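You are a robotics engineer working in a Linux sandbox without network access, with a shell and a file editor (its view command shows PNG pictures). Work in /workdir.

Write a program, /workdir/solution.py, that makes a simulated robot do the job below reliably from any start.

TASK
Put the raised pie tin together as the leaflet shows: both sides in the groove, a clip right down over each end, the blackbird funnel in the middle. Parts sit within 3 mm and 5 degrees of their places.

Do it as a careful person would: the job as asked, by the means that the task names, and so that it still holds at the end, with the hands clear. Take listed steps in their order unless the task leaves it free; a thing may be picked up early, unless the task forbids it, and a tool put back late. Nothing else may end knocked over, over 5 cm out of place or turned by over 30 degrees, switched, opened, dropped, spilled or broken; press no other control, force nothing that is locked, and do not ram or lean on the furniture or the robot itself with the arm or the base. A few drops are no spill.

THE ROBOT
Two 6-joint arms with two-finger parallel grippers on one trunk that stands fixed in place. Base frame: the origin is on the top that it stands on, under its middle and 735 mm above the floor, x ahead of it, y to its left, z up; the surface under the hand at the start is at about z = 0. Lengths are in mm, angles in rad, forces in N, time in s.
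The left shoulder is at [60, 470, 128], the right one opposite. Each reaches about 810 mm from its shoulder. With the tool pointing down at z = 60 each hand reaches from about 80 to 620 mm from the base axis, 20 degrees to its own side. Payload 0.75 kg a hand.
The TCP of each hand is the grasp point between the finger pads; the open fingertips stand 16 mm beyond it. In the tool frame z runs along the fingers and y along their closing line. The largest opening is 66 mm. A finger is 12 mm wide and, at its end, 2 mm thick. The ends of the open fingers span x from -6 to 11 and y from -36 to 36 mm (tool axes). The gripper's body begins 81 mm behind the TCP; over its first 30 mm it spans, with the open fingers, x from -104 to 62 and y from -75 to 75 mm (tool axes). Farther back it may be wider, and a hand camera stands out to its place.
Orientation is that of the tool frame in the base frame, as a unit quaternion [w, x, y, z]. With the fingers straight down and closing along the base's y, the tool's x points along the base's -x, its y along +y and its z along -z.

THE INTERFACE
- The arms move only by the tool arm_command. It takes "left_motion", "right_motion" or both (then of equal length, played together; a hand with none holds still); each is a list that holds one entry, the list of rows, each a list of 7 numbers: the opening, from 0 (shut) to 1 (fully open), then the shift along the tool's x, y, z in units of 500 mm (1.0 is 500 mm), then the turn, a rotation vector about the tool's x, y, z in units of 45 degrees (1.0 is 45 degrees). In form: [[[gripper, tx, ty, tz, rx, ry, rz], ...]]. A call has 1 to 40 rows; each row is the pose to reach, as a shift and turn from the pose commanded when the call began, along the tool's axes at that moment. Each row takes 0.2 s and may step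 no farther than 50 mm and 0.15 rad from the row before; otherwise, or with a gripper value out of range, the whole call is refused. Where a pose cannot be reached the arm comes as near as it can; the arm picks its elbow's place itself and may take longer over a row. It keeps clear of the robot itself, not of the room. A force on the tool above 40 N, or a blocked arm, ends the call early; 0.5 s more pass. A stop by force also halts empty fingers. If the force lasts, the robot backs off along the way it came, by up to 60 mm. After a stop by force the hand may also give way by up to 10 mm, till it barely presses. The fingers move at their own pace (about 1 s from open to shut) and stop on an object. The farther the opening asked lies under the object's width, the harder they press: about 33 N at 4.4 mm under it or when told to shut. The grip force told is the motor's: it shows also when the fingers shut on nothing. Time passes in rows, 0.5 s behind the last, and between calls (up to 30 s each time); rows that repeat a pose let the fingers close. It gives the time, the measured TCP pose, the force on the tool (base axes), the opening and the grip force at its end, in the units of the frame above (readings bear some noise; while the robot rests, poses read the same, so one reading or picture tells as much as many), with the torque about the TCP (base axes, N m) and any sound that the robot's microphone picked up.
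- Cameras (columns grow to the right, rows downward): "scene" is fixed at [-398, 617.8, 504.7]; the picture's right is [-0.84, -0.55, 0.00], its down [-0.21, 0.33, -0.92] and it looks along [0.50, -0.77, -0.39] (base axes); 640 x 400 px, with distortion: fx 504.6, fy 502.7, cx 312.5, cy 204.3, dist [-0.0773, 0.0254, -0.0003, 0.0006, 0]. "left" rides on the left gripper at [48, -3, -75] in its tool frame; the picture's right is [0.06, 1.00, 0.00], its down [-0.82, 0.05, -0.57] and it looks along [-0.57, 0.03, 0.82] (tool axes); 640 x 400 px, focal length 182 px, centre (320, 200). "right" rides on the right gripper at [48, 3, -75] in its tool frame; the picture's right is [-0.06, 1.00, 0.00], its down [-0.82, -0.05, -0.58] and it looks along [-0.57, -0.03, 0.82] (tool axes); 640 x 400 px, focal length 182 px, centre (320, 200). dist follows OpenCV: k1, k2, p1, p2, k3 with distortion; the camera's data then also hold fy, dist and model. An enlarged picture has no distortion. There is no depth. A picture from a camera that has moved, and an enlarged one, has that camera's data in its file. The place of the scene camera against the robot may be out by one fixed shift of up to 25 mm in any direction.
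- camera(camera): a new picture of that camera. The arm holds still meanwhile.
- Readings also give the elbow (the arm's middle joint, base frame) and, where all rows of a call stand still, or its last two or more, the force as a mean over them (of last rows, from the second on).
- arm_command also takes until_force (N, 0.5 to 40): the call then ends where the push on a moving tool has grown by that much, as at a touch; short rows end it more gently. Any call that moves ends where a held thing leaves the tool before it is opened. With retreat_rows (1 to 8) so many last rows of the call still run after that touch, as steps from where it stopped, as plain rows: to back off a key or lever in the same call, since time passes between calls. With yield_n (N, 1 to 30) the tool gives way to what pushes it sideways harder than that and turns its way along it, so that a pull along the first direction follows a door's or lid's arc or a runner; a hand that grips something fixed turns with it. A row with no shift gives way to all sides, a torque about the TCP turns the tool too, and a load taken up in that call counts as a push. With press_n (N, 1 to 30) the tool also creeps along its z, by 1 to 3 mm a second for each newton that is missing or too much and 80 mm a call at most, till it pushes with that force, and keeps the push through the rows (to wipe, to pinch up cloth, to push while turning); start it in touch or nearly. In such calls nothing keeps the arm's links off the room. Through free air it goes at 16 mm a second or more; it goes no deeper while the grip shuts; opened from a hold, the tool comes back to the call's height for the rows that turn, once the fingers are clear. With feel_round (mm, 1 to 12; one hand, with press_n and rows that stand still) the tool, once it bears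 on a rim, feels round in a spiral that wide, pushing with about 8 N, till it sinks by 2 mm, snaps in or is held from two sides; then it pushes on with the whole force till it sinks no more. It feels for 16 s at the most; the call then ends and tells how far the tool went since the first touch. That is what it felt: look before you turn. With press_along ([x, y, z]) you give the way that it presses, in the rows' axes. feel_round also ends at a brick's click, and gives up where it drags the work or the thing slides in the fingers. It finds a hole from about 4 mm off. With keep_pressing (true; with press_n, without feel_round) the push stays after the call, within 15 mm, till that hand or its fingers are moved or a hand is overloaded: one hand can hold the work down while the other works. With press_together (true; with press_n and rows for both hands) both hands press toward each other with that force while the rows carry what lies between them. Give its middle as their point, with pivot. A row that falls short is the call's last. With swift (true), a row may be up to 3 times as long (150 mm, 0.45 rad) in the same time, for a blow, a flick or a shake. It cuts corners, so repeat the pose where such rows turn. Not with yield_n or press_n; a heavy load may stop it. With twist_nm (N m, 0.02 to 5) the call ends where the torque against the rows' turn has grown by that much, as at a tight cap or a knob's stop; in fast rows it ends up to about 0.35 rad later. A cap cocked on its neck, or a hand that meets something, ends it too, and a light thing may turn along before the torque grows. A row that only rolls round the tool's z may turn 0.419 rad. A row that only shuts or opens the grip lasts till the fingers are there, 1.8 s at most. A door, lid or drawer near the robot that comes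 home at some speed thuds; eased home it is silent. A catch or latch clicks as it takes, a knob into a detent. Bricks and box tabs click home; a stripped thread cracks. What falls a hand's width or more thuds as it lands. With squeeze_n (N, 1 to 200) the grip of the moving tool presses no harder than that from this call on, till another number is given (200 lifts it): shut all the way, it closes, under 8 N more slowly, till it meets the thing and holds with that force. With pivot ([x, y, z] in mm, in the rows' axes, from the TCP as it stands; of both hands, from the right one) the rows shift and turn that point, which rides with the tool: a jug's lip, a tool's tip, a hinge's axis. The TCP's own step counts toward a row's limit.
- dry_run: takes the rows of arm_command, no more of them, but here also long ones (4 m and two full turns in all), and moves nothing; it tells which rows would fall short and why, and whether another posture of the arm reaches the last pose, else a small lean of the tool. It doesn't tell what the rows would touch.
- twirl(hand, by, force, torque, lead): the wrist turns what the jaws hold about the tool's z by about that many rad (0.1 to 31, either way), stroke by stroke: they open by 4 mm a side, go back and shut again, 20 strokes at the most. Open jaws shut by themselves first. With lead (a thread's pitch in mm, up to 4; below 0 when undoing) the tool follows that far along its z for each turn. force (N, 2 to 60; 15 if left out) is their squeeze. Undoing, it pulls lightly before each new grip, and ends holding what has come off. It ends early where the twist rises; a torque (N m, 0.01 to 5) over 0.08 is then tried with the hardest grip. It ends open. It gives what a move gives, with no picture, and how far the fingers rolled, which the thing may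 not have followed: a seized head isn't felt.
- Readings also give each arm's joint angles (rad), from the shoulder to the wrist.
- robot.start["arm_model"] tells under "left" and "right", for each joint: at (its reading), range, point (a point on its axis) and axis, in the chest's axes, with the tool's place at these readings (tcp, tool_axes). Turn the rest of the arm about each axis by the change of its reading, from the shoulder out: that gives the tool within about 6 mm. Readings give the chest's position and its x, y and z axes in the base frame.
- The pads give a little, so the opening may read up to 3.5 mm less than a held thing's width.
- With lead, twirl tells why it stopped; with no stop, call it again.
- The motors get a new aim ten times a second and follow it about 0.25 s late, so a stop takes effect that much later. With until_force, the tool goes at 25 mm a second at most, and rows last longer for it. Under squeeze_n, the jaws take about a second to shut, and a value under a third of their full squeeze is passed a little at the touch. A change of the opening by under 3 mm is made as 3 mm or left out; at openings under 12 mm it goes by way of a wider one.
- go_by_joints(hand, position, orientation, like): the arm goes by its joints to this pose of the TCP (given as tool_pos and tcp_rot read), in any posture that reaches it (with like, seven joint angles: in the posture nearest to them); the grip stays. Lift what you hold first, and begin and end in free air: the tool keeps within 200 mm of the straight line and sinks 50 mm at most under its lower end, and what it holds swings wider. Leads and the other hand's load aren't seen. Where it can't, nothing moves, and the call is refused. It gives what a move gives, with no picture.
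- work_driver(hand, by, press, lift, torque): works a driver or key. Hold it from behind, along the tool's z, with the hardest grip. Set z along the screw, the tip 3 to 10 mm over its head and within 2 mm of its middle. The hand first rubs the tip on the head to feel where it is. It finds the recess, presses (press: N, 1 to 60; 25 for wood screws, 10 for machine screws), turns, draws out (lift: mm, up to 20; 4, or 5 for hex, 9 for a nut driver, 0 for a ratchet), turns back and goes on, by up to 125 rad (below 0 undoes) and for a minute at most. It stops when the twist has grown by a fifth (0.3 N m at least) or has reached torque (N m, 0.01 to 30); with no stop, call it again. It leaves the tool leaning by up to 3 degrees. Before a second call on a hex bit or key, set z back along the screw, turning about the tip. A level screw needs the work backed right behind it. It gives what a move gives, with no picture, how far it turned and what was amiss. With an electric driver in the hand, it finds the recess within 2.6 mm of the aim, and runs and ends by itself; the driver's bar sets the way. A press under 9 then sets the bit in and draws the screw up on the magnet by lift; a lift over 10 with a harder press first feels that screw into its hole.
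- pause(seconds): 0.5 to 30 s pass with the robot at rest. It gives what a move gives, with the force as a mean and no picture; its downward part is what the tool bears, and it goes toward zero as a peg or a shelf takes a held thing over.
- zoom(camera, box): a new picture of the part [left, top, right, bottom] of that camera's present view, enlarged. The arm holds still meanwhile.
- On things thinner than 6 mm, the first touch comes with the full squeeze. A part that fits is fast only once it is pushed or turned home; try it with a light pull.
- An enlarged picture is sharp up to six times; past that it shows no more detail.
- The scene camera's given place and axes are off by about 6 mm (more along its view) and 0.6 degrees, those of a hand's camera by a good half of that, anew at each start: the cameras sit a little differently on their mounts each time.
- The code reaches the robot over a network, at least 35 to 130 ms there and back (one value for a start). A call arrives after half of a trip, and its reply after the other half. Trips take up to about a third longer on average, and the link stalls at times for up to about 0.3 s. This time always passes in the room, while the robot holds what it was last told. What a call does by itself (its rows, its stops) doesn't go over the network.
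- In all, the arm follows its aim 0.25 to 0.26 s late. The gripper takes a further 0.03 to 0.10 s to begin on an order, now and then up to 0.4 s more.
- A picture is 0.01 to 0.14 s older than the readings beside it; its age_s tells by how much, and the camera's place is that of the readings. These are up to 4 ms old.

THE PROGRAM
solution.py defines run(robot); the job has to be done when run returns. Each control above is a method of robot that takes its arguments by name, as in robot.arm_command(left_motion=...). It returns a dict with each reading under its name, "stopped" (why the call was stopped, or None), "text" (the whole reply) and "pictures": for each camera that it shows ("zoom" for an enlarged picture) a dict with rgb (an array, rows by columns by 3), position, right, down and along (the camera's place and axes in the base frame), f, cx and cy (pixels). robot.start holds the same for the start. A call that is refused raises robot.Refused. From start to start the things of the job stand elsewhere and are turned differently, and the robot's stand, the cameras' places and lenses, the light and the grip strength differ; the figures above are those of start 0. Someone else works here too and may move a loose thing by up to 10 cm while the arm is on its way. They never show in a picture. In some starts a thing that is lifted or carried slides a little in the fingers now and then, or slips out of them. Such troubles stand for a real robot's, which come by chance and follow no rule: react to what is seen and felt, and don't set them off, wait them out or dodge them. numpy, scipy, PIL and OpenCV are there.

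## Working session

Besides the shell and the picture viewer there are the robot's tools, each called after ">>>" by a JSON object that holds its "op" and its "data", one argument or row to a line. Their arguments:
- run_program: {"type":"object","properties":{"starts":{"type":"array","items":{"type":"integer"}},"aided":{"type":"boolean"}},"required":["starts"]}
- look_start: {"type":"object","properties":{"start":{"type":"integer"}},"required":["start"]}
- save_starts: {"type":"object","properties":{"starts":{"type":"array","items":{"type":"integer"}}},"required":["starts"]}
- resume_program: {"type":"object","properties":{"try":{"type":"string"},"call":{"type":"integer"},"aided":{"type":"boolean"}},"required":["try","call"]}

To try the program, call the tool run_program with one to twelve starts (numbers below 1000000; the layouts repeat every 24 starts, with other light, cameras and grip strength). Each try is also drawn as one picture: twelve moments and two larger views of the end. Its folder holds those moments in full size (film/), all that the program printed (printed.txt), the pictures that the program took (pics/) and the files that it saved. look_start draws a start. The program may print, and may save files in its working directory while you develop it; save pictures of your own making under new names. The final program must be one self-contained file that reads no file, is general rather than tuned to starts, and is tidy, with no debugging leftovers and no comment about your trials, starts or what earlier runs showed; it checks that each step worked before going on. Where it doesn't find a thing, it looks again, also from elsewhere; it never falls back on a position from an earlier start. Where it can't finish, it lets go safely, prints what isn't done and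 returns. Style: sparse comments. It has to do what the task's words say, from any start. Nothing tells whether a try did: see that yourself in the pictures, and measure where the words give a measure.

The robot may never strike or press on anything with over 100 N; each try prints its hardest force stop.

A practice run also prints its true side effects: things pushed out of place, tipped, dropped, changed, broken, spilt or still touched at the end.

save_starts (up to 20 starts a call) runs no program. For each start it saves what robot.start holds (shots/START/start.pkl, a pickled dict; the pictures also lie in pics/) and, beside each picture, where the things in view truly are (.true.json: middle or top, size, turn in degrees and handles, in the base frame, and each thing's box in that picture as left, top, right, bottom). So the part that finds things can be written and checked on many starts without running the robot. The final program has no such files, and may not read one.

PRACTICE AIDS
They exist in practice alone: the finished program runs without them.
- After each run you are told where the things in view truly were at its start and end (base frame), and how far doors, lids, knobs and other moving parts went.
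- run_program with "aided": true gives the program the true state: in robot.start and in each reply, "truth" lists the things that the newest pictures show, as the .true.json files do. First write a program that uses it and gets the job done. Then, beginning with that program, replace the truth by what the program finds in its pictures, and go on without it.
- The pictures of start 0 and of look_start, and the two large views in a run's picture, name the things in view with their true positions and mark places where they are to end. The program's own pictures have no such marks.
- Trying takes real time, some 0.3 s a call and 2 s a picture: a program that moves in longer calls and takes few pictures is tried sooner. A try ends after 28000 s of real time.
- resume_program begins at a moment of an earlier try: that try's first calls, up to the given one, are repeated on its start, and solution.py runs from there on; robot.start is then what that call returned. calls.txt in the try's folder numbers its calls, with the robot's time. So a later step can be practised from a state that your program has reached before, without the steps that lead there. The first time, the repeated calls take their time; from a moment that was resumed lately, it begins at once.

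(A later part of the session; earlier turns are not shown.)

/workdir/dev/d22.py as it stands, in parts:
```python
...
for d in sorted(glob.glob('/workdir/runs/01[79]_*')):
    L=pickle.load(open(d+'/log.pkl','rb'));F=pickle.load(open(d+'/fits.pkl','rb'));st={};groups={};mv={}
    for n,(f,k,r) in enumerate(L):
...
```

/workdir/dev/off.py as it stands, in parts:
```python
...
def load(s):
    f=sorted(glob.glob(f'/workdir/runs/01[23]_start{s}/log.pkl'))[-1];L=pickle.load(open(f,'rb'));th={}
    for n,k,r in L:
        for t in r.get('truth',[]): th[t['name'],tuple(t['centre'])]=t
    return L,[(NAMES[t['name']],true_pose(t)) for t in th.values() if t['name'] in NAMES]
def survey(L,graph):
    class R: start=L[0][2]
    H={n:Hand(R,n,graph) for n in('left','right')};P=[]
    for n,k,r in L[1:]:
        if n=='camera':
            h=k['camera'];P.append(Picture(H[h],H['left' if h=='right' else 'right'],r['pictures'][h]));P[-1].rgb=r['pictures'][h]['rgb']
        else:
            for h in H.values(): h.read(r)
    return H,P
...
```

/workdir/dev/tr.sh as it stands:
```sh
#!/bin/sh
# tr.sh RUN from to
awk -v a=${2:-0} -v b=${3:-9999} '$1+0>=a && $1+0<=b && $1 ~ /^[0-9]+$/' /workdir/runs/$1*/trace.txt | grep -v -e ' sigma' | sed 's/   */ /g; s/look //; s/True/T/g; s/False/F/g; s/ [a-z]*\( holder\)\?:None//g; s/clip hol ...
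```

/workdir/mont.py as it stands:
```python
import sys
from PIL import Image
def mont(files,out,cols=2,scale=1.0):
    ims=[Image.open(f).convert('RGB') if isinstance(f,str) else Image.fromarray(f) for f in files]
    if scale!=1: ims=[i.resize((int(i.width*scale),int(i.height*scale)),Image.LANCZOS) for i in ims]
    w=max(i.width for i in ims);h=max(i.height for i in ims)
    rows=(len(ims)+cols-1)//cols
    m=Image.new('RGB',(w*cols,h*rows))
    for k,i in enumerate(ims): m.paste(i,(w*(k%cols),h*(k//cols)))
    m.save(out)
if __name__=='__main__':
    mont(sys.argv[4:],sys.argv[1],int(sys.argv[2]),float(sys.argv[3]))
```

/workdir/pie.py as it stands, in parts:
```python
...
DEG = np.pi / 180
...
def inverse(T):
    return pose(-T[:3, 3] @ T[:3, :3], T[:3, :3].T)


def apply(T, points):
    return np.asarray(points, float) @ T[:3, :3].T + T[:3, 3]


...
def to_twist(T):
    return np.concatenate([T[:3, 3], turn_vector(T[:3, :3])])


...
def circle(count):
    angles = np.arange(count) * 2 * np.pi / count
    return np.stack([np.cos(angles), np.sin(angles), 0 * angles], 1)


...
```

View /tmp/m.png

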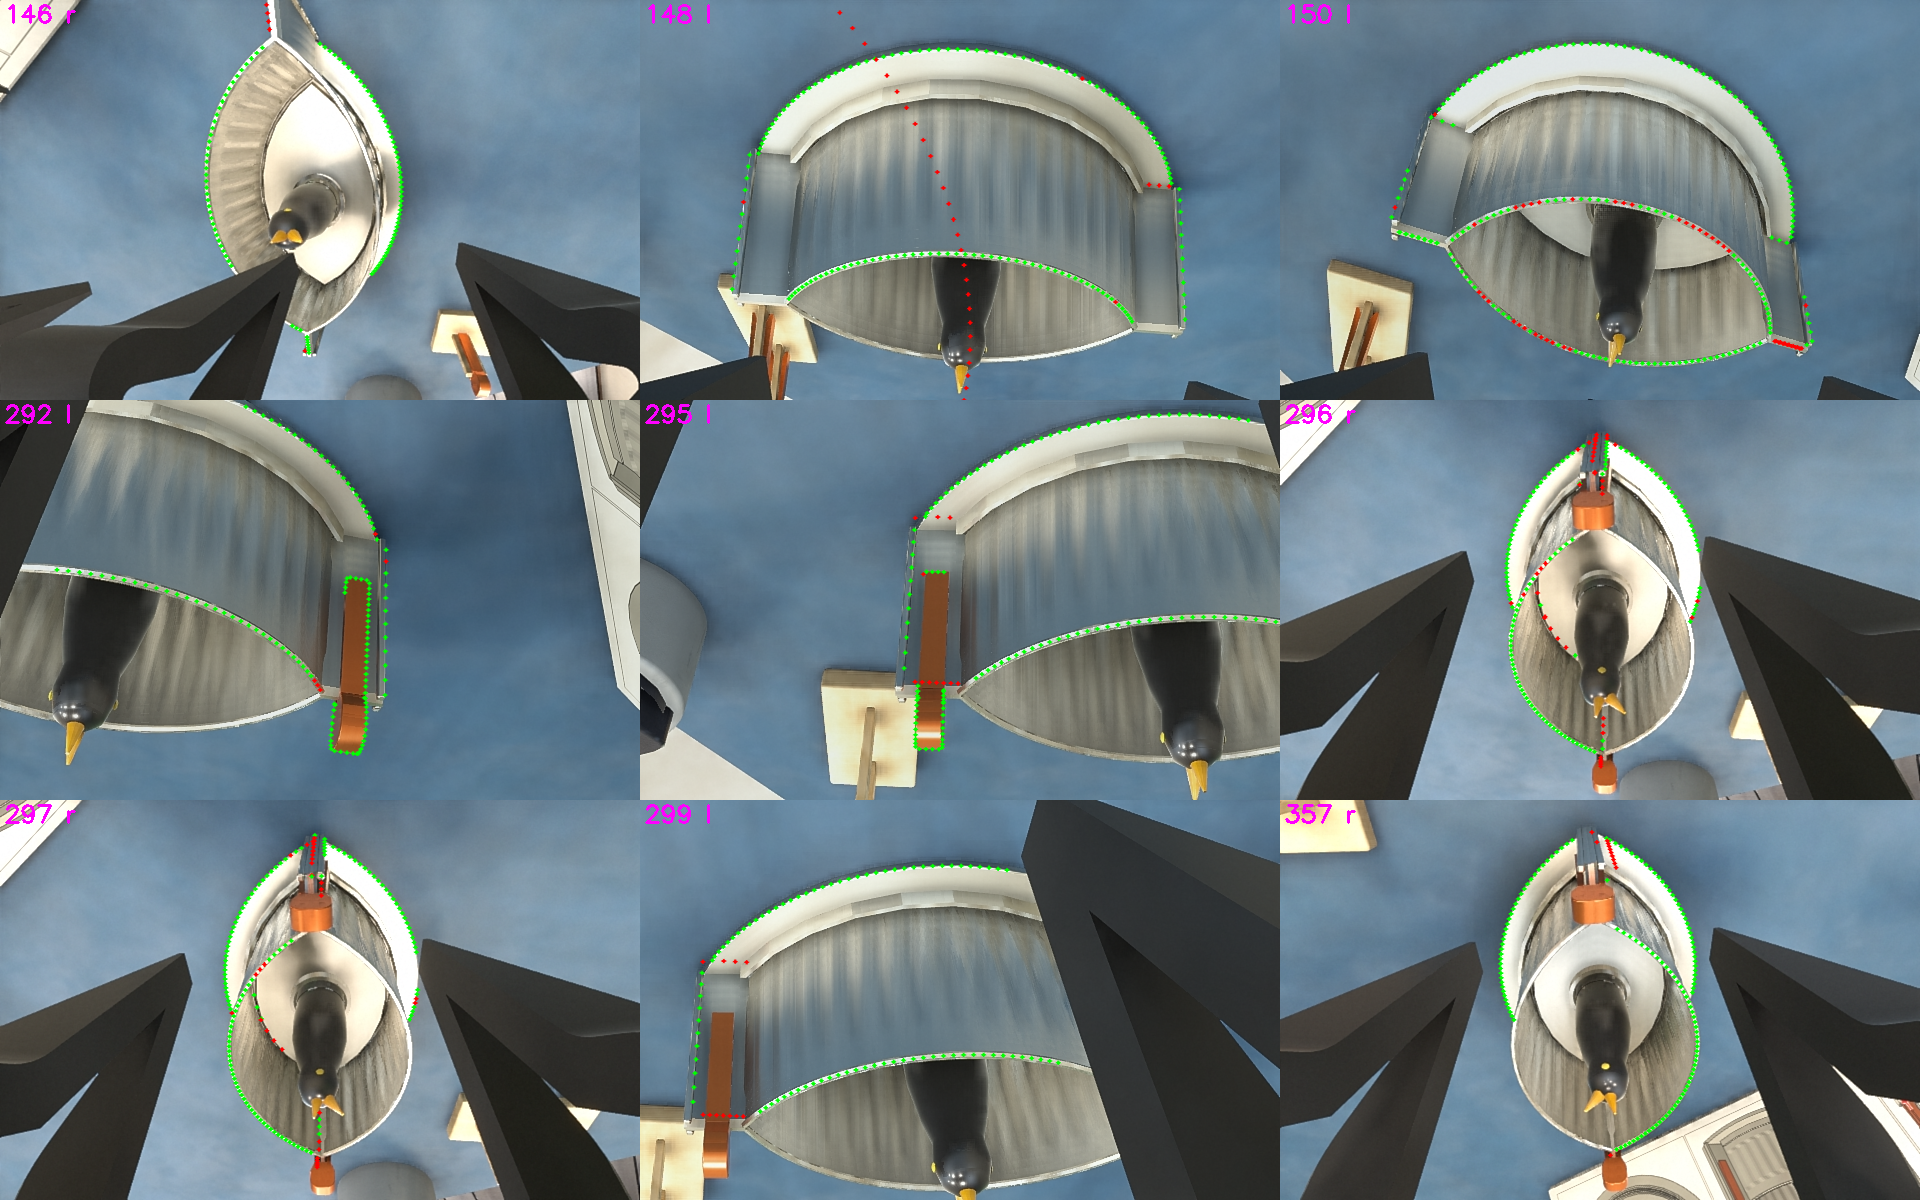

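```bash
cd /workdir/dev; cat > sz.py <<'E'
"""sz.py RUN call:x0,y0,x1,y1 ...: enlarged crops with fits -> /tmp/m.png"""
from off import *
d=sorted(glob.glob('/workdir/runs/'+sys.argv[1]+'*'))[-1];L=pickle.load(open(d+'/log.pkl','rb'));F=pickle.load(open(d+'/fits.pkl','rb'))
ims=[]
for a in sys.argv[2:]:
    n,b=a.split(':');n=int(n);x0,y0,x1,y1=map(int,b.split(','));k=640/(x1-x0)
    p=list(L[n][2]['pictures'].values())[0];im=cv2.resize(p['rgb'][y0:y1,x0:x1],None,fx=k,fy=k,interpolation=cv2.INTER_CUBIC);last={}
    im=cv2.copyMakeBorder(im[:400],0,max(0,400-len(im)),0,0,0)
    for f in F:
        if f[0]==n: last[f[1],tuple((f[2][:3,3]/40).round())]=f
    for _,name,T,pts,ok,good,su,*_ in last.values():
        P=apply(T,pts);u=(P[:,:2]/P[:,2:]*p['f']+[p['cx'],p['cy']]-[x0,y0])*k-.5
        for x,o in zip(u,ok): cv2.circle(im,tuple((x*16).astype(int)),26,((0,255,0) if good else (255,255,0)) if o else (255,0,0),-1,cv2.LINE_AA,4)
    cv2.putText(im,f"{n}",(4,22),0,.8,(255,0,255),2);ims.append(im)
mont(ims,'/tmp/m.png',min(len(ims),3),1)
E
python sz.py 021_start50 148:240,25,400,125 150:240,25,400,125 295:440,0,600,100 296:320,40,480,140 296:200,40,360,140 299:240,40,400,140 && echo ok; grep -A1 -E '^(146|148|150|151|153|290|292|293|295|296|297|299) +look' ../runs/021_start50/trace.txt | grep err
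```

```text
ok
    err side[ 1.8  0.5 -0.5  0.4]t0 base[ 1.1  1.4 -0.5  0.5]t0
    err side[3.3 5.7 1.2 0.2]t0 base[ 0.9  1.7 -0.5  0.4]t0
    err side[2.7 4.8 1.2 0.4]t0 base[ 1.   1.6 -0.5  0.4]t0
    err side[ 2.   0.5 -0.2  0. ]t0 base[ 1.1  1.5 -0.5  0.3]t0
    err side[ 1.9  1.3 -0.8  0.2]t0 base[ 1.1  1.6 -0.5  0.5]t0
    err clip[ 1.6  2.2 -0.5  0.2]t0 base[ 0.6  1.7 -0.5  0.8]t0
    err clip[2.  1.7 0.3 0.6]t0 base[ 0.8  1.7 -0.5  0.7]t0
    err clip[ 0.8  0.6 -0.4 -1.2]t0 base[ 0.6  1.6 -0.5  0.8]t0
    err clip[ 1.1  0.5  0.  -2.2]t0 base[ 0.8  1.6 -0.5  0.8]t0
    err side[ 5.9 -3.1 -2.  -4.5]t0 base[ 1.   0.1 -0.5  0.2]t0
    err side[ 6.  -3.  -2.  -4.5]t0 base[ 1.   0.1 -0.5  0.3]t0
    err side[ 5.8 -2.7 -2.  -4.6]t0 base[ 0.9  0.4 -0.5  0.3]t0
```

View /tmp/m.png

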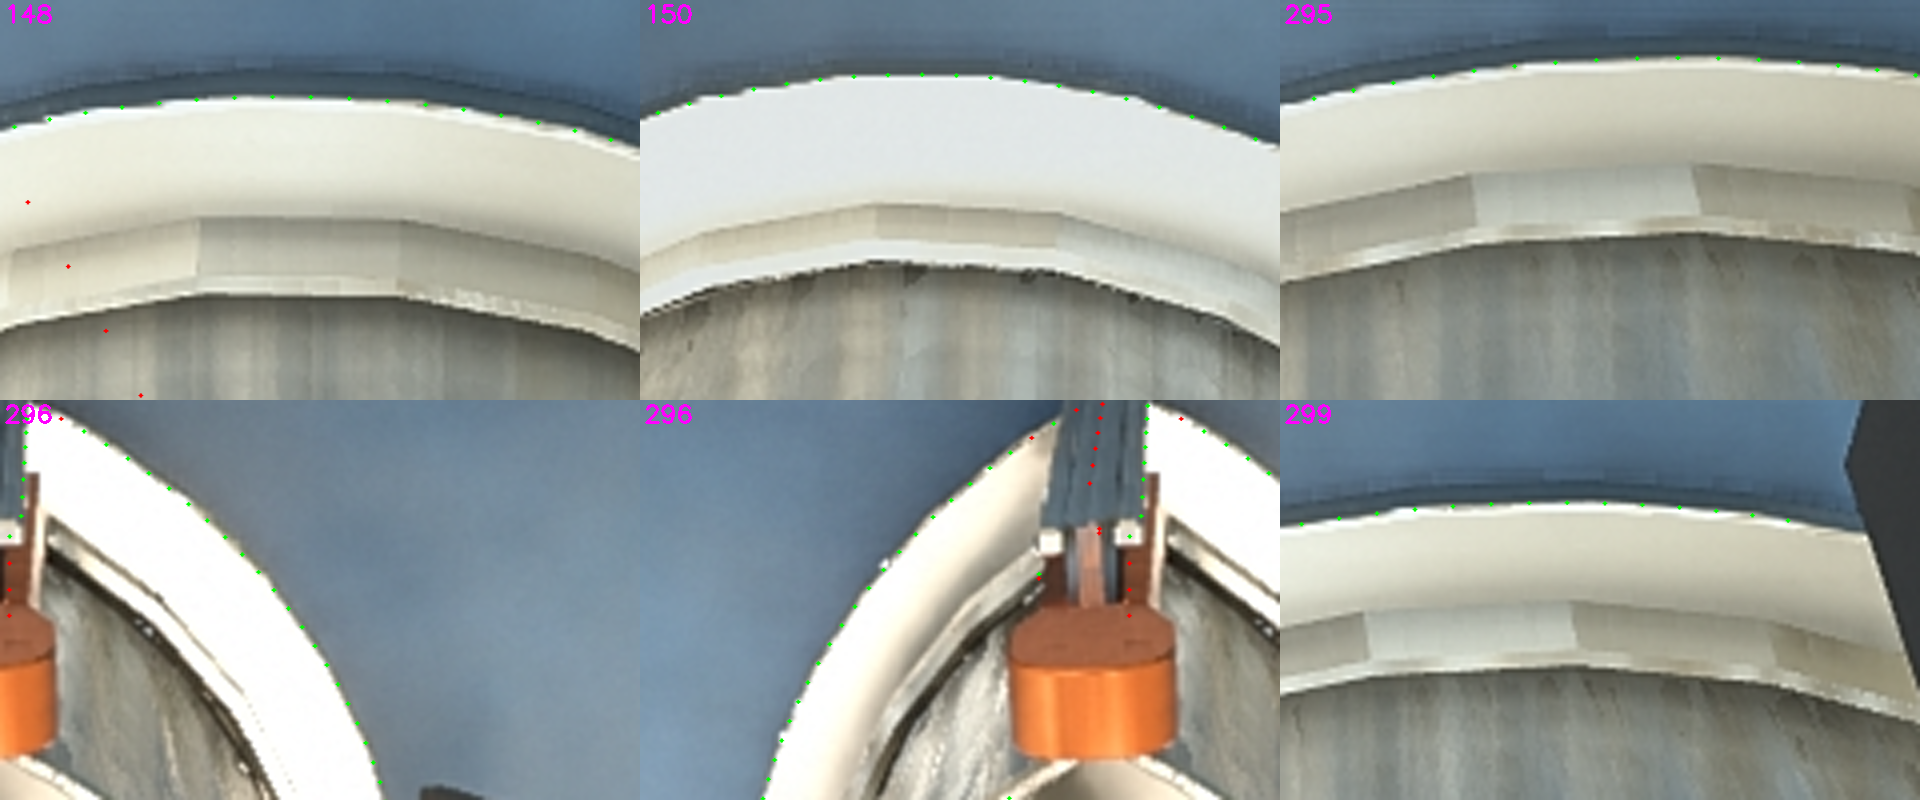

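```bash
cd /workdir/dev; cat > d22.py <<'E'
from off import *
d='/workdir/runs/021_start50';L=pickle.load(open(d+'/log.pkl','rb'));F=pickle.load(open(d+'/fits.pkl','rb'))
n=148;p=list(L[n][2]['pictures'].values())[0];ims=[]
fs=[f for f in F if f[0]==n]
for f in fs: print(f[1],f[4].sum(),len(f[4]),round(f[6],1),f[2][:3,3].round(1),to_twist(inverse(f[7][1])@f[2]).round(3),np.sqrt(np.diag(f[7][2])).round(3))
for (x0,y0,x1,y1) in ((70,130,200,330),(220,220,420,300),(440,160,570,360)):
  k=5;im=cv2.resize(p['rgb'][y0:y1,x0:x1],None,fx=k,fy=k,interpolation=cv2.INTER_CUBIC)
  for f,c in zip([f for f in fs if f[1]=='side'][-3:-1],((255,0,0),(0,255,0))):
    _,name,T,pts,ok,good,su,*_=f
    P=apply(T,pts);u=(P[:,:2]/P[:,2:]*p['f']+[p['cx'],p['cy']]-[x0,y0])*k-.5
    for x,o in zip(u,ok): cv2.circle(im,tuple((x*16).astype(int)),40 if o else 24,c,-1,cv2.LINE_AA,4)
  ims.append(cv2.copyMakeBorder(im,0,1000-len(im),0,0,0))
cv2.imwrite('/tmp/m.png',cv2.resize(np.hstack(ims)[...,::-1],None,fx=.8,fy=.8,interpolation=cv2.INTER_AREA))
E
python d22.py
```

```text
base 68 69 0.7 [  -1.1 -155.   298. ] [-0.35  0.1  -0.19 -0.   -0.   -0.  ] [0.67 0.53 0.29 0.   0.   0.01]
side 52 69 1.5 [  -0.5 -151.6  296.5] [ 0.06 -0.45 -0.51 -0.    0.    0.  ] [0.58 0.48 0.33 0.   0.   0.  ]
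side 78 117 1.2 [  -0.9 -150.6  291.4] [ 0.78 -5.16  1.48  0.01  0.   -0.01] [6.36 5.98 5.45 0.09 0.09 0.09]
side 38 81 3.9 [-46.9 -73.5 217.1] [ 0.39  3.29 -0.81 -0.01  0.    0.01] [0.64 0.95 0.77 0.01 0.01 0.01]
side 78 83 1.6 [  -1.5 -151.5  296.5] [-0.33  0.66 -0.34 -0.   -0.    0.  ] [0.61 0.52 0.33 0.   0.   0.01]
```

```bash
cd /workdir/dev; cat > d23.py <<'E'
"""accepted loosened fits"""
from off import *
for d in sorted(glob.glob('/workdir/runs/'+sys.argv[1]+'*')):
    F=pickle.load(open(d+'/fits.pkl','rb'));L=pickle.load(open(d+'/log.pkl','rb'));first=None;out=[];tried=0
    for f in F:
        sig=np.sqrt(np.diag(f[7][2]))
        if first is not None and f[0]==first[0] and f[1]==first[1] and np.allclose(f[7][1],first[7][1],atol=.01) and sig[3:].max()>.05:
            c,n,c0,n0=f[4].sum(),len(f[4]),first[4].sum(),len(first[4]);tried+=1
            if f[5] and (c>=55 or c>=28 and c/n>.72) and (c>1.3*c0+4 or first[6]>4.5):
                t=to_twist(inverse(first[7][1])@f[2])
                w=next((L[k][2] for k in range(f[0],0,-1) if L[k][2].get('left_grip_width') is not None))
                out.append(f"  {f[0]} {f[1][:2]} {c0}/{n0}s{first[6]:.0f} -> {c}/{n} {t[:3].round(0)} {(t[3:]/DEG).round(0)}".replace('. ',' ').replace('.]',']').replace('  ',' '))
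        else: first=f
    print(d[-7:],tried,*out,sep='\n' if out else ' ')
E
python d23.py 021 | sed 's/  */ /g' | head -120
```

```text
start12
74
 59 cl 31/54s1 -> 51/62 [-1 -9 3] [-8 0 9]
 152 cl 20/64s2 -> 61/68 [ 5 7 -12] [ 5 -0 -10]
 235 cl 46/81s2 -> 88/89 [0 1 1] [0 0 0]
 255 cl 32/61s1 -> 51/61 [-1 0 -1] [1 0 1]
start14
65
 139 cl 21/29s1 -> 34/34 [-3 2 -3] [ 2 2 -0]
 155 cl 62/99s1 -> 97/102 [-2 -1 -1] [-0 0 7]
 157 cl 53/79s1 -> 80/80 [-0 -0 -0] [-0 0 -6]
 159 cl 75/100s4 -> 103/107 [-0 2 1] [0 1 5]
 203 cl 42/76s4 -> 71/71 [ 5 -3 -3] [-2 -1 0]
 247 cl 29/65s1 -> 56/75 [ 0 -1 0] [-0 -1 5]
start15
95
 178 cl 28/28s5 -> 28/28 [-1 -1 1] [-0 -0 0]
 214 si 58/60s5 -> 62/65 [-5 -1 2] [-1 0 0]
 231 cl 29/55s2 -> 46/56 [-1 -4 4] [-0 -3 -4]
 274 cl 47/58s5 -> 54/58 [ 6 0 -3] [-1 -2 0]
start18
67
 82 si 80/146s3 -> 110/146 [ 2 -2 -0] [-0 0 1]
 145 cl 18/30s1 -> 34/34 [-4 2 -3] [2 4 1]
 205 cl 31/52s1 -> 45/52 [-5 2 -1] [1 2 5]
 208 cl 43/79s4 -> 75/76 [ 7 -3 -3] [-3 -2 1]
 222 si 41/66s0 -> 59/88 [ 1 -1 1] [-1 -0 -1]
 230 si 23/40s1 -> 34/38 [2 1 1] [2 0 1]
 230 cl 58/92s2 -> 84/90 [-1 1 -3] [ 0 1 -3]
start23
75
 115 si 53/92s3 -> 79/105 [-1 -0 -1] [-0 -0 -3]
 144 si 50/65s1 -> 78/103 [-1 -1 1] [-1 0 1]
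 165 cl 60/105s1 -> 102/104 [1 0 1] [-0 -0 0]
 169 cl 48/106s3 -> 104/107 [ 1 -1 -1] [-0 2 0]
 191 cl 40/51s1 -> 61/68 [ 4 -0 3] [-1 -6 1]
 219 cl 40/40s5 -> 46/46 [-1 -1 2] [-0 0 0]
 232 si 23/33s2 -> 35/36 [-3 2 -2] [-0 -7 -7]
 232 cl 49/103s2 -> 91/100 [-7 -0 -1] [-1 4 5]
 234 cl 30/55s2 -> 47/56 [-1 2 2] [-0 4 1]
 238 cl 47/83s2 -> 75/83 [1 0 1] [-0 -0 -7]
 242 si 17/32s1 -> 31/32 [-0 -0 0] [3 4 4]
 246 cl 30/56s2 -> 46/59 [-1 -1 -2] [-1 3 1]
 270 cl 31/49s2 -> 46/51 [-2 0 -0] [0 0 6]
start49
23
 33 ba 35/83s5 -> 84/84 [ 7 -0 2] [-0 -0 0]
_start5
99
 35 fu 39/71s2 -> 56/70 [ 0 2 -2] [2 1 1]
 68 si 62/116s3 -> 102/123 [ 1 0 -2] [-0 -4 3]
 198 cl 16/29s2 -> 30/30 [ 7 1 -6] [ 0 -4 1]
 248 cl 24/74s2 -> 73/75 [-0 3 2] [ 3 1 -3]
 266 cl 47/64s4 -> 69/69 [ 3 -2 -9] [-2 -0 0]
 292 si 16/27s2 -> 33/36 [ 2 2 -2] [ 1 -0 3]
 325 cl 22/80s0 -> 42/54 [ 2 7 -2] [ 6 -4 -9]
 328 cl 30/56s1 -> 48/56 [-16 4 -0] [ 1 5 -11]
 330 si 19/35s2 -> 32/40 [ 8 -4 3] [ 0 -1 1]
 332 cl 37/74s2 -> 59/73 [-6 2 -0] [2 4 1]
 337 ba 55/56s5 -> 54/55 [-1 1 -0] [0 0 0]
start50
132
 125 si 97/131s5 -> 103/132 [-3 -1 -3] [-0 4 -2]
 148 si 52/69s1 -> 78/117 [ 1 -5 1] [ 0 0 -0]
 151 si 33/83s4 -> 62/79 [-1 4 -1] [-1 -0 -0]
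 153 si 55/72s3 -> 81/126 [ 2 -3 2] [1 0 0]
 155 si 46/66s1 -> 80/118 [ 0 -5 2] [0 0 0]
 157 si 58/78s5 -> 66/74 [ 2 4 -1] [ 1 -0 -1]
 157 si 41/86s1 -> 62/89 [-4 -1 4] [-1 -1 -0]
 269 si 43/55s5 -> 42/51 [-3 2 -2] [ 1 0 -3]
 296 ba 62/73s5 -> 66/73 [ 1 -2 -1] [-0 0 -0]
 303 si 60/72s5 -> 64/81 [ 7 -5 5] [-2 -2 1]
 307 si 42/73s1 -> 63/74 [ 5 -4 3] [-0 -0 2]
 307 si 42/77s5 -> 58/75 [-5 5 -5] [2 1 2]
 311 cl 10/38s2 -> 32/32 [-4 -1 -6] [0 1 3]
 361 cl 45/49s5 -> 42/46 [ 0 -1 -4] [ 1 -0 0]
start52
109
 71 si 77/128s1 -> 110/132 [ 3 -1 -0] [ 0 -1 -3]
 152 si 85/114s5 -> 85/111 [ 1 0 -0] [ 1 -0 3]
 182 cl 15/32s1 -> 29/30 [-5 1 -5] [ 2 4 -1]
 253 cl 20/30s1 -> 32/34 [ 5 -1 -1] [-1 -5 1]
 255 cl 26/53s3 -> 46/53 [-0 2 4] [-2 -2 -0]
 269 cl 12/87s1 -> 88/92 [-13 0 3] [-1 9 1]
 275 si 18/30s1 -> 29/38 [ 7 -5 6] [-1 0 -1]
 302 si 12/101s0 -> 55/64 [-2 6 -6] [ 1 0 -4]
 337 cl 27/61s1 -> 49/59 [ 6 3 -9] [ 2 -3 0]
 347 si 13/55s1 -> 30/32 [-0 -1 -0] [-2 -1 -1]
 357 si 20/48s2 -> 37/46 [1 3 3] [-1 -1 3]
 375 si 1/50s1 -> 39/46 [-4 -3 -5] [ 1 0 -0]
start57
72
 67 si 60/129s1 -> 105/133 [-2 -0 1] [-1 0 -5]
start58
85
 165 cl 20/31s1 -> 34/34 [-5 3 -5] [ 3 4 -1]
 245 cl 66/91s1 -> 90/103 [-2 -0 1] [-0 -1 -2]
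start69
141
 71 si 70/139s4 -> 100/139 [-0 2 -5] [-0 -1 -1]
 82 si 52/146s1 -> 86/147 [ 1 -3 1] [-1 -0 -0]
 147 cl 12/30s1 -> 31/33 [-7 0 -6] [ 2 5 -0]
 161 cl 74/101s1 -> 103/107 [1 0 1] [-0 1 -3]
 165 cl 67/101s1 -> 92/100 [-0 1 -0] [-0 -0 -4]
 187 cl 20/26s2 -> 32/32 [1 0 1] [ 1 -2 3]
 213 cl 20/83s2 -> 70/71 [10 -3 -3] [-2 -4 -2]
 220 cl 69/77s5 -> 76/77 [-1 1 6] [ 0 -0 1]
 297 fu 59/134s2 -> 88/129 [ 5 -1 -7] [ -0 -9 -12]
 332 fu 26/106s2 -> 87/105 [-2 2 4] [-0 8 5]
 335 fu 35/132s1 -> 69/130 [ 8 -1 -5] [-0 -5 -0]
 338 si 40/55s0 -> 63/89 [ 1 2 -1] [ 0 0 -1]
 338 si 58/89s1 -> 80/85 [ 4 -2 -2] [ 0 -0 -2]
 338 fu 17/109s1 -> 79/111 [-1 -8 1] [-0 5 5]
 340 si 54/78s5 -> 65/80 [-4 2 0] [-1 1 1]
```

```bash
cd /workdir; for s in 5 15 52 69 58; do echo start $s; grep -e result -e TROUBLE -e midway -e pressed runs/021_start$s/trace.txt | sed 's/   */ /g; s/\[ */[/g; s/\. / /g; s/-0 /0 /g' | cut -c1-70 | awk '{printf "%s; ",$0} END{print ""}'; done
```

```text
start 5
 45 pressed 0.3 [-0.3 -0.3 0.3 -0.2 -0.2 0.1];  51 result funnel [0.2 -0.1 0 0 -0.3 -2.7];  93 pressed 1.0 [0.6 -0.8 1.4 -1.2 -0.2 0.3];  98 result side [0.1 -0.4 0.1 0 0.1 0.3]; 131 pressed 0.4 [1 -0.1 0.7 -0.2 -0.4 0.2]; 138 result side [0.3 0.4 0 0 0 -0.1]; 179 midway [-0.5 -0.6 24.4]; 193 pressed 6.8 [0.5 2.2 6.8 2.6 0.9 -1.2]; 200 result clip [4.1 0.3 0.5 -2 -3.4 -0.6]; 205 result clip [3.8 0.1 0.5 -2.2 -3.2 -0.5]; 227 midway [1.8 0.1 5.7 0.2 0.3 -0.3] [-1.8 -0.2 -0.1 -0.2 0 2.6] [0.6; 241 pressed 1.3 [1.5 -1.4 0.6 -1.5 -2.2 -0.2]; 248 result clip [1.1 -0.4 1.3 -0.2 -0.5 -2.7]; 294 midway [1.1 0.8 25.6]; 318 pressed 1.9 [1.2 -4.1 1.5 -4.6 -1.6 -0.2]; 325 result clip [2.1 -1.3 -0.8 -0.9 -6.2 -2.4]; 332 result clip [-1.6 -0.7 1.2 0.6 -0.7 0 ]; 350 midway [-0.7 -0.8 5.6 -0.2 0 0.5] [1.8 -0.5 0 -0.1 0 -0.9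] [-2.9 1; 358 pressed 0.9 [-1.9 1.8 0.2 1 1.2 0.7]; 365 result clip [-1.7 0.9 0.2 0.1 0.1 1 ]; 368 result clip [-0.7 1 0.1 0.1 -0.1 -0.3]; 
start 15
 49 pressed 1.3 [-0.1 -0.7 1.3 -0.1 0.4 -0.4];  55 result funnel [-0.2 -0.5 -0.1 0.2 0 3.2];  59 result funnel [-0.2 -0.5 -0.1 0.2 0 3.4];  86 pressed 1.0 [-0.1 0 1.1 0.1 -0.7 0 ];  92 result funnel [-0.3 -0.4 0.1 -0.3 0 -1.8]; 126 pressed -0.0 [1 -0.2 -0.3 -0.3 -0.1 0.3]; 133 result side [0.6 -0.4 -0.1 -0.1 0 0.2]; 167 pressed 0.1 [0.4 -0.2 0.1 -0.3 -0.4 -0.2]; 174 result side [0.9 -0.5 -0.1 0 0.1 -0.3]; 214 midway [0.9 0.4 23.1]; 224 pressed -0.0 [-0.2 -0.6 -0.9 0.3 0.1 0.1]; 231 result clip [1.4 -0.2 -0.4 -0.1 -1.2 -4.3]; 236 result clip [1.3 -0.2 -0.6 -0.1 -1.1 -4.3]; 255 midway [-0.2 0.7 7.3 0.2 -0.5 0.4] [0.8 0.4 -0.8 -0.6 0 -1.1] [0.6; 267 pressed 0.2 [-1.3 1.1 -0.5 1.1 2.1 -0.2]; 274 result clip [0.9 0.1 -0.4 -0.3 -0.4 -3 ]; 322 midway [0.2 -0.4 24.8]; 334 pressed -0.5 [0.8 -0.7 -1.1 0 -0.5 -0.3]; 341 result clip [-0.1 -0.7 0.4 0.4 -0.9 -0.9]; 346 result clip [1.4 0.2 0.4 0 -1.3 -1.6]; 
start 52
 47 pressed 0.7 [0.1 -1.2 0.4 0 -0.1 0.4];  54 result funnel [0.5 -0.1 0.2 0.3 -0.2 1.4];  91 pressed -0.1 [-0.8 -0.5 -0.3 -0.2 0.8 0.3];  96 result side [-0.2 -0.4 0 0 0 0.3]; 128 pressed 0.2 [-0.3 0.1 -0.1 -0.3 -0.1 -0.6]; 133 result side [1.9 0.1 0 0.1 -0.1 -1.6]; 136 result side [1.5 0.2 0 0.1 -0.1 -1.4]; 172 pressed 0.5 [0.6 0 0.6 -0.7 -0.2 0.4]; 179 result side [0.2 -0.2 0 -0.1 0 0.3]; 229 midway [1.7 2.2 23.1]; 242 pressed 0.2 [0.2 0.9 -0.5 0.9 -0.7 0.1]; 249 result clip [-0.5 0.1 0.1 -0.1 -0.1 -1.5]; 302 midway [0.1 -0.9 21.3]; 323 pressed 0.2 [-1.7 -0.5 -0.7 -0.8 2.4 0.9]; 330 result clip [-2.6 -1.1 0 -1.2 3.7 1 ]; 333 result clip [-2.7 -1.1 0.1 -1.3 3.8 1 ]; 357 midway [0.5 -0.2 6.7 -0.1 -0.2 0.3] [1.4 2 2 0.1 -1.5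 2.3] [1.6 1.; 366 pressed 0.8 [0 2.3 0.1 2.1 -0.5 0.3]; 374 result clip [-0.3 0.9 0.1 0.8 -0.6 1 ]; 377 result clip [0 0.7 -0.7 -0.4 -0.3 -0.5]; 
start 69
 45 pressed -0.3 [0.7 0.3 0.4 -0.2 -0.4 0 ];  52 result funnel [0.5 0 0.1 0 -0.3 1.2];  94 pressed -0.7 [0.1 -0.5 -1 0 0 0 ]; 101 result side [-0.3 -0.3 0 0 -0.1 0 ]; 137 pressed -0.0 [-1.1 0.5 0.2 -0.1 0.4 -0.1]; 144 result side [-0.4 -0.1 -0.1 -0.1 -0.1 0.8]; 189 midway [-2.1 0.3 23.4]; 203 pressed 0.2 [1.4 -1 -0.6 -0.6 -0.9 0.1]; 210 result clip [0.9 -1.5 0.1 -1.2 -1.3 0.7]; 259 midway [0.7 -0.8 22.8]; 273 pressed 1.3 [2 -1.1 0.5 -0.9 -2.4 0 ]; 280 result clip [0.7 -0.9 0.5 0 -0.5 -1 ]; 285 result clip [1.2 -1.4 0 -2 -0.6 4.2]; 293 result clip [1 -1.2 0.3 -0.8 0.2 5.5]; 313 midway [-0.2 1 5.6 0.6 -0.4 -0.4] [0.7 0.1 -0.2 0.2 -0.3 0.3] [-1.; 321 pressed 0.5 [2 -0.4 -0.2 -0.2 -1.9 -0.6]; 328 result clip [1.6 -0.4 0.2 -0.8 -1.6 -0.8]; 334 result funnel [0.5 0.1 0.1 -0.3 0.2 -4.6]; 344 result funnel [1.3 -0.4 -0.5 -0.4 0 0.4]; 
start 58
 45 pressed 1.2 [-0.4 0.5 2 -0.1 0.3 0.3];  51 result funnel [0.3 0.1 0 -0.1 0 -0.2];  94 pressed 0.1 [1.6 0.1 0.1 -0.1 -1.1 0.6];  99 result side [0.3 -0.2 0 0 -0.1 0 ]; 127 TROUBLE the side isn't where it was; 155 pressed 1.2 [0 -0.4 1.4 0.7 -0.7 -0.6]; 162 result side [0.9 -0.1 -0.1 0 0 -1.2]; 205 midway [0.4 1.4 24 ]; 219 pressed 0.1 [1.8 -0.2 -0.8 0.1 -1.1 0.5]; 226 result clip [1.2 -0.3 0 -0.4 0.1 -2.1]; 278 midway [-0.6 0.9 23.4]; 298 pressed 0.7 [-1.8 0.6 0 0.2 2.9 0.3]; 305 result clip [-1.4 0.3 0.5 -0.8 2.3 2.2]; 311 result clip [0.7 -0.3 0.8 0.1 0.3 -3.2]; 
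```

```bash
cd /workdir; grep -E '^[0-9]+ clip' runs/021_start52/trace.txt runs/021_start5/trace.txt | cut -d: -f2- | cut -c1-50; sh dev/tr.sh 021_start52 302 323 | tr '\n' ';'; echo; sh dev/tr.sh 021_start5/ 179 193 2>/dev/null| tr '\n' ';'; awk '$1>=179 && $1<=193 || $1>=294 && $1<=318' runs/021_start5/trace.txt | grep -e down -e pressed | sed 's/   */ /g' | tr '\n' ';'
```

```text
179 clip right [ 0.  0. 61.] 0 base
249 clip right [ 0.  0. 61.] 24 base
333 clip left [ 0.  0. 61.] 0 base
138 clip right [ 0.  0. 61.] 16 base
205 clip left [ 0.  0. 61.] 0 base
248 clip right [ 0.  0. 70.] 24 base
332 clip left [ 0.  0. 61.] 0 base
302 left 559 base:T side:T clip:T si12/101s0 si55/64s2 si4/22s4 cl50/59s2;302 midway [ 0.1 -0.9 21.3];303 down [-0.9 -0.5 16.2] [-2.8 -9.8 -1.7];304 down [-0.1 0.6 14.5] [ 0.7 -0.4 2.1];305 down [ 0.3 1.2 12.4] [0.4 2.2 1.5];306 down [0.2 1.2 8.4] [0.3 3. 1.4];307 down [-0.1 0.6 3.4] [0.7 4.2 1.2];308 down [-0.1 0.5 0.6] [1.4 4.8 5.5];309 down [-0. 0.6 0.6] [0.9 3.3 4.5];310 down [0.3 0.8 0.4] [2.2 7.5 7.7];311 down [0.3 0.9 0.4] [0.6 4.5 7.2];312 down [0.3 1. 0.4] [2.4 7.7 7.8];313 down [0.3 0.9 0.3] [1.6 8.4 7.4];314 down [0.4 0.8 0.4] [1.3 7.6 8.1];315 down [0.4 0.7 0.4] [1.7 9.4 8.6];316 down [0.4 0.6 0.3] [2.4 8.2 8.3];317 down [0.4 0.5 0.2] [1.8 2.5 7.6];318 down [0.4 0.3 0.2] [2.8 9.2 9.7];319 down [0.4 0.2 0.2] [0.8 3.3 9. ];320 down [0.4 0.2 0.2] [2.3 7.5 9.2];321 down [0.4 0.1 0.2] [ 2.6 7.2 11.1];323 pressed 0.2 [-1.7 -0.5 -0.7 -0.8 2.4 0.9];
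180 down [-0. 0.2 16.6] [0.3 2.1 1.4];181 down [ 0.1 -0.5 11.6] [-1. -2. 1.];182 down [ 0.5 -0. 8. ] [1.5 3.9 2.2];183 down [1. 0.3 7.5] [2.9 4.5 7.9];184 down [1.1 0.2 7. ] [ 3.4 4.1 11.9];185 down [1. 0.1 7. ] [ 1.6 3.9 13.9];186 down [1.1 0.3 6.9] [ 2.3 0.2 16.2];187 down [1.1 0.3 6.8] [ 2.1 0. 18.1];188 down [1.2 0.5 6.8] [ 1.2 -0.5 21. ];189 down [1.2 0.4 6.7] [ 1.9 -0.4 22.7];190 down [1.3 0.7 6.6] [ 2.5 0. 26.8];191 down [1.5 1.1 6.8] [ 2.9 -0.6 30.2];193 pressed 6.8 [ 0.5 2.2 6.8 2.6 0.9 -1.2];295 down [ 0.4 1. 17.1] [ 1.3 12.4 0.5];296 down [ 0.3 0.3 13.2] [ 0.5 13.3 0.6];297 down [0.1 0.2 9.3] [ 0.5 12.3 1.1];298 down [0.5 0.7 8.2] [-0.5 10.2 0. ];299 down [ 0.2 -0.5 3.3] [ 0.5 11.9 0.4];300 down [ 0.3 -0.1 3. ] [ 1.4 12.6 2.1];301 down [ 0.2 -0.3 3. ] [ 0.3 10. 2.7];302 down [ 0.2 -0.1 3. ] [0.3 5.8 2.6];303 down [0.2 0.6 2.7] [0.5 8.3 5.5];304 down [0.2 1.1 2.6] [0.2 5.4 5.9];305 down [0.3 0.9 2.6] [-0.4 7. 7.6];306 down [0.2 0.7 2.5] [-0.6 7.1 8.7];307 down [0.2 0.9 2.4] [-1.4 5.9 10.3];308 down [0.1 0.8 2.4] [ 0.3 5.5 11.1];309 down [0.2 0.8 2.3] [ 1. 4.3 10. ];310 down [0.2 0.6 2.3] [ 0.3 5. 12.3];311 down [0.1 0.8 2.3] [ 0.6 4.7 12.6];312 down [0.2 0.7 2.1] [ 0.5 5.6 13.9];313 down [0.2 0.7 2.1] [ 0.1 3.7 14.9];314 down [0.1 1. 2.1] [ 0.7 3.1 15.5];315 down [0.2 1. 2.1] [ 0.4 3.2 16.6];316 down [0.1 0.8 1.9] [-0.2 4.1 15.2];318 pressed 1.9 [ 1.2 -4.1 1.5 -4.6 -1.6 -0.2];
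```

```bash
cd /workdir/dev; cat > tc.py <<'E'
"""tc.py RUN a-b [name]: true pose of the clip (or other thing) nearest its place, in the base's frame"""
import sys,glob,pickle,numpy as np
d=sorted(glob.glob('/workdir/runs/'+sys.argv[1]))[-1];L=pickle.load(open(d+'/log.pkl','rb'));a,b=map(int,sys.argv[2].split('-'));name=sys.argv[3] if len(sys.argv)>3 else 'copper';last=None;B=None
for n,(f,k,r) in enumerate(L[:b+1]):
    tr=r.get('truth') or [];B=next((t for t in tr if 'base' in t['name']),B)
    if n<a: continue
    y=np.radians(B['yaw']);R=np.array([[np.cos(y),np.sin(y)],[-np.sin(y),np.cos(y)]])
    o=[(*(R@(np.array(t['centre'][:2])-B['centre'][:2])).round(0),t['centre'][2],(t['yaw']-B['yaw']+90)%180-90,t['tilt']) for t in tr if name in t['name']]
    o=[tuple(int(v) for v in x) for x in o if abs(x[1])<40 and abs(x[0])<120]
    if o!=last: print(n,*o,end='; ')
    last=o
print()
E
python tc.py 021_start5 160-205; python tc.py 021_start5 285-335; python tc.py 021_start52 295-335;python tc.py 021_start15 205-240; python tc.py 021_start69 250-295
```

```text
160 (90, 1, 116, 1, 0); 162 (90, 1, 112, 1, 0); 163 (89, 0, 107, 1, 0); 164 (89, 0, 106, 1, 0); 165 (89, 0, 102, 1, 0); 166 (89, 0, 101, 1, 0); 168 (89, 0, 103, 2, 0); 169 (89, 0, 102, 1, 0); 170 (89, 2, 99, 1, 0); 171 (89, 0, 88, 1, 0); 172 (89, 0, 86, 1, 0); 174 (90, 1, 86, 1, 0); 175 (89, 0, 86, 1, 0); 180 (89, 2, 77, 2, 0); 181 (90, 1, 72, 2, 0); 182 (90, 2, 69, 2, 0); 183 (90, 2, 68, 2, 1); 185 (90, 2, 68, 1, 1); 186 (90, 1, 68, 0, 1); 189 (89, 2, 68, 0, 1); 191 (90, 2, 68, 0, 1); 192 (91, 1, 68, 0, 1); 193 (90, 1, 69, 0, 1); 194 (91, 0, 63, 0, 0); 
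285 (-88, -1, 87, 1, 1) (90, 0, 63, 0, 0); 287 (-87, 0, 88, 1, 1) (90, 0, 63, 0, 0); 295 (-86, 0, 77, 0, 0) (90, -1, 63, -1, 0); 296 (-85, -1, 73, 0, 0) (90, -1, 63, -1, 0); 297 (-85, -1, 70, 0, 0) (90, -1, 63, -1, 0); 298 (-86, 0, 68, 0, 0) (90, -1, 63, -1, 0); 299 (-85, -1, 63, 0, 0) (90, -1, 63, -1, 0); 300 (-86, 0, 63, 0, 0) (90, -1, 63, -1, 0); 303 (-86, 0, 63, 0, 1) (90, -1, 63, -1, 0); 304 (-86, 0, 63, 0, 2) (89, 0, 63, -1, 0); 305 (-86, 0, 63, 0, 1) (90, -1, 63, -1, 0); 307 (-86, 0, 63, 0, 1) (89, 0, 63, -1, 0); 308 (-86, 0, 63, 0, 1) (90, -1, 63, -1, 0); 313 (-86, 1, 63, 0, 1) (90, -1, 63, -1, 0); 314 (-86, 1, 63, 0, 2) (89, 0, 64, -1, 0); 316 (-86, 1, 63, 0, 1) (89, 0, 63, -1, 0); 318 (-86, 1, 63, 0, 1) (90, -1, 63, -1, 0); 319 (-86, 1, 63, 0, 0) (90, -1, 63, -1, 0); 
295 (90, 0, 63, -1, 0) (-89, 0, 85, 0, 2); 303 (90, 0, 63, -1, 0) (-89, 0, 78, 0, 1); 304 (90, 0, 63, -1, 0) (-90, 0, 77, 0, 1); 305 (90, 0, 63, -1, 0) (-91, -1, 75, 0, 1); 306 (90, 0, 63, -1, 0) (-91, -1, 71, 0, 1); 307 (90, 0, 63, -1, 0) (-89, -1, 66, 0, 1); 308 (90, 0, 63, -1, 0) (-89, -1, 63, 0, 1); 310 (90, 0, 63, -1, 0) (-90, -1, 63, 0, 1); 313 (90, 0, 63, 0, 0) (-90, -1, 63, 0, 1); 316 (90, 0, 63, 0, 0) (-89, -1, 63, 0, 1); 321 (90, 0, 63, 0, 0) (-89, -1, 63, 1, 1); 324 (90, 0, 63, 0, 0) (-90, 0, 63, 1, 0); 
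205 (-87, -1, 98, 1, 1); 206 (-88, 0, 94, 1, 1); 207 (-88, 0, 91, 1, 1); 208 (-89, 0, 87, 0, 1); 209 (-89, 0, 86, 0, 1); 211 (-90, 0, 86, 0, 1); 215 (-89, 1, 79, 1, 1); 216 (-90, 0, 75, 1, 1); 217 (-89, 0, 72, 1, 1); 218 (-89, 0, 68, 1, 1); 219 (-89, 0, 64, 1, 1); 220 (-89, 0, 63, 1, 1); 222 (-89, 0, 63, 1, 0); 224 (-90, 1, 63, 1, 0); 
250 (89, 1, 63, 2, 0) (-91, 1, 90, 0, 2); 251 (89, 1, 63, 2, 0) (-90, 0, 86, 0, 2); 252 (89, 1, 63, 2, 0) (-90, 0, 85, 0, 2); 254 (89, 1, 63, 2, 0) (-90, 1, 85, 0, 2); 260 (89, 1, 63, 2, 0) (-89, 0, 80, 0, 1); 261 (89, 1, 63, 2, 0) (-90, 1, 78, 0, 1); 262 (89, 1, 63, 2, 0) (-92, 2, 77, 0, 2); 263 (89, 1, 63, 2, 0) (-91, 2, 73, 1, 2); 264 (89, 1, 63, 2, 0) (-90, 1, 69, 1, 2); 265 (89, 1, 63, 2, 0) (-89, 1, 66, 1, 2); 266 (89, 1, 63, 2, 0) (-90, 1, 63, 0, 1); 267 (89, 1, 63, 2, 0) (-90, 1, 63, 0, 0); 268 (90, 1, 63, 2, 0) (-90, 1, 63, 0, 0); 269 (90, 1, 63, 1, 0) (-90, 1, 63, 0, 0); 272 (90, 1, 63, 1, 0) (-89, 1, 63, 0, 0); 273 (89, 0, 63, 1, 0) (-89, 1, 63, 0, 0); 
```

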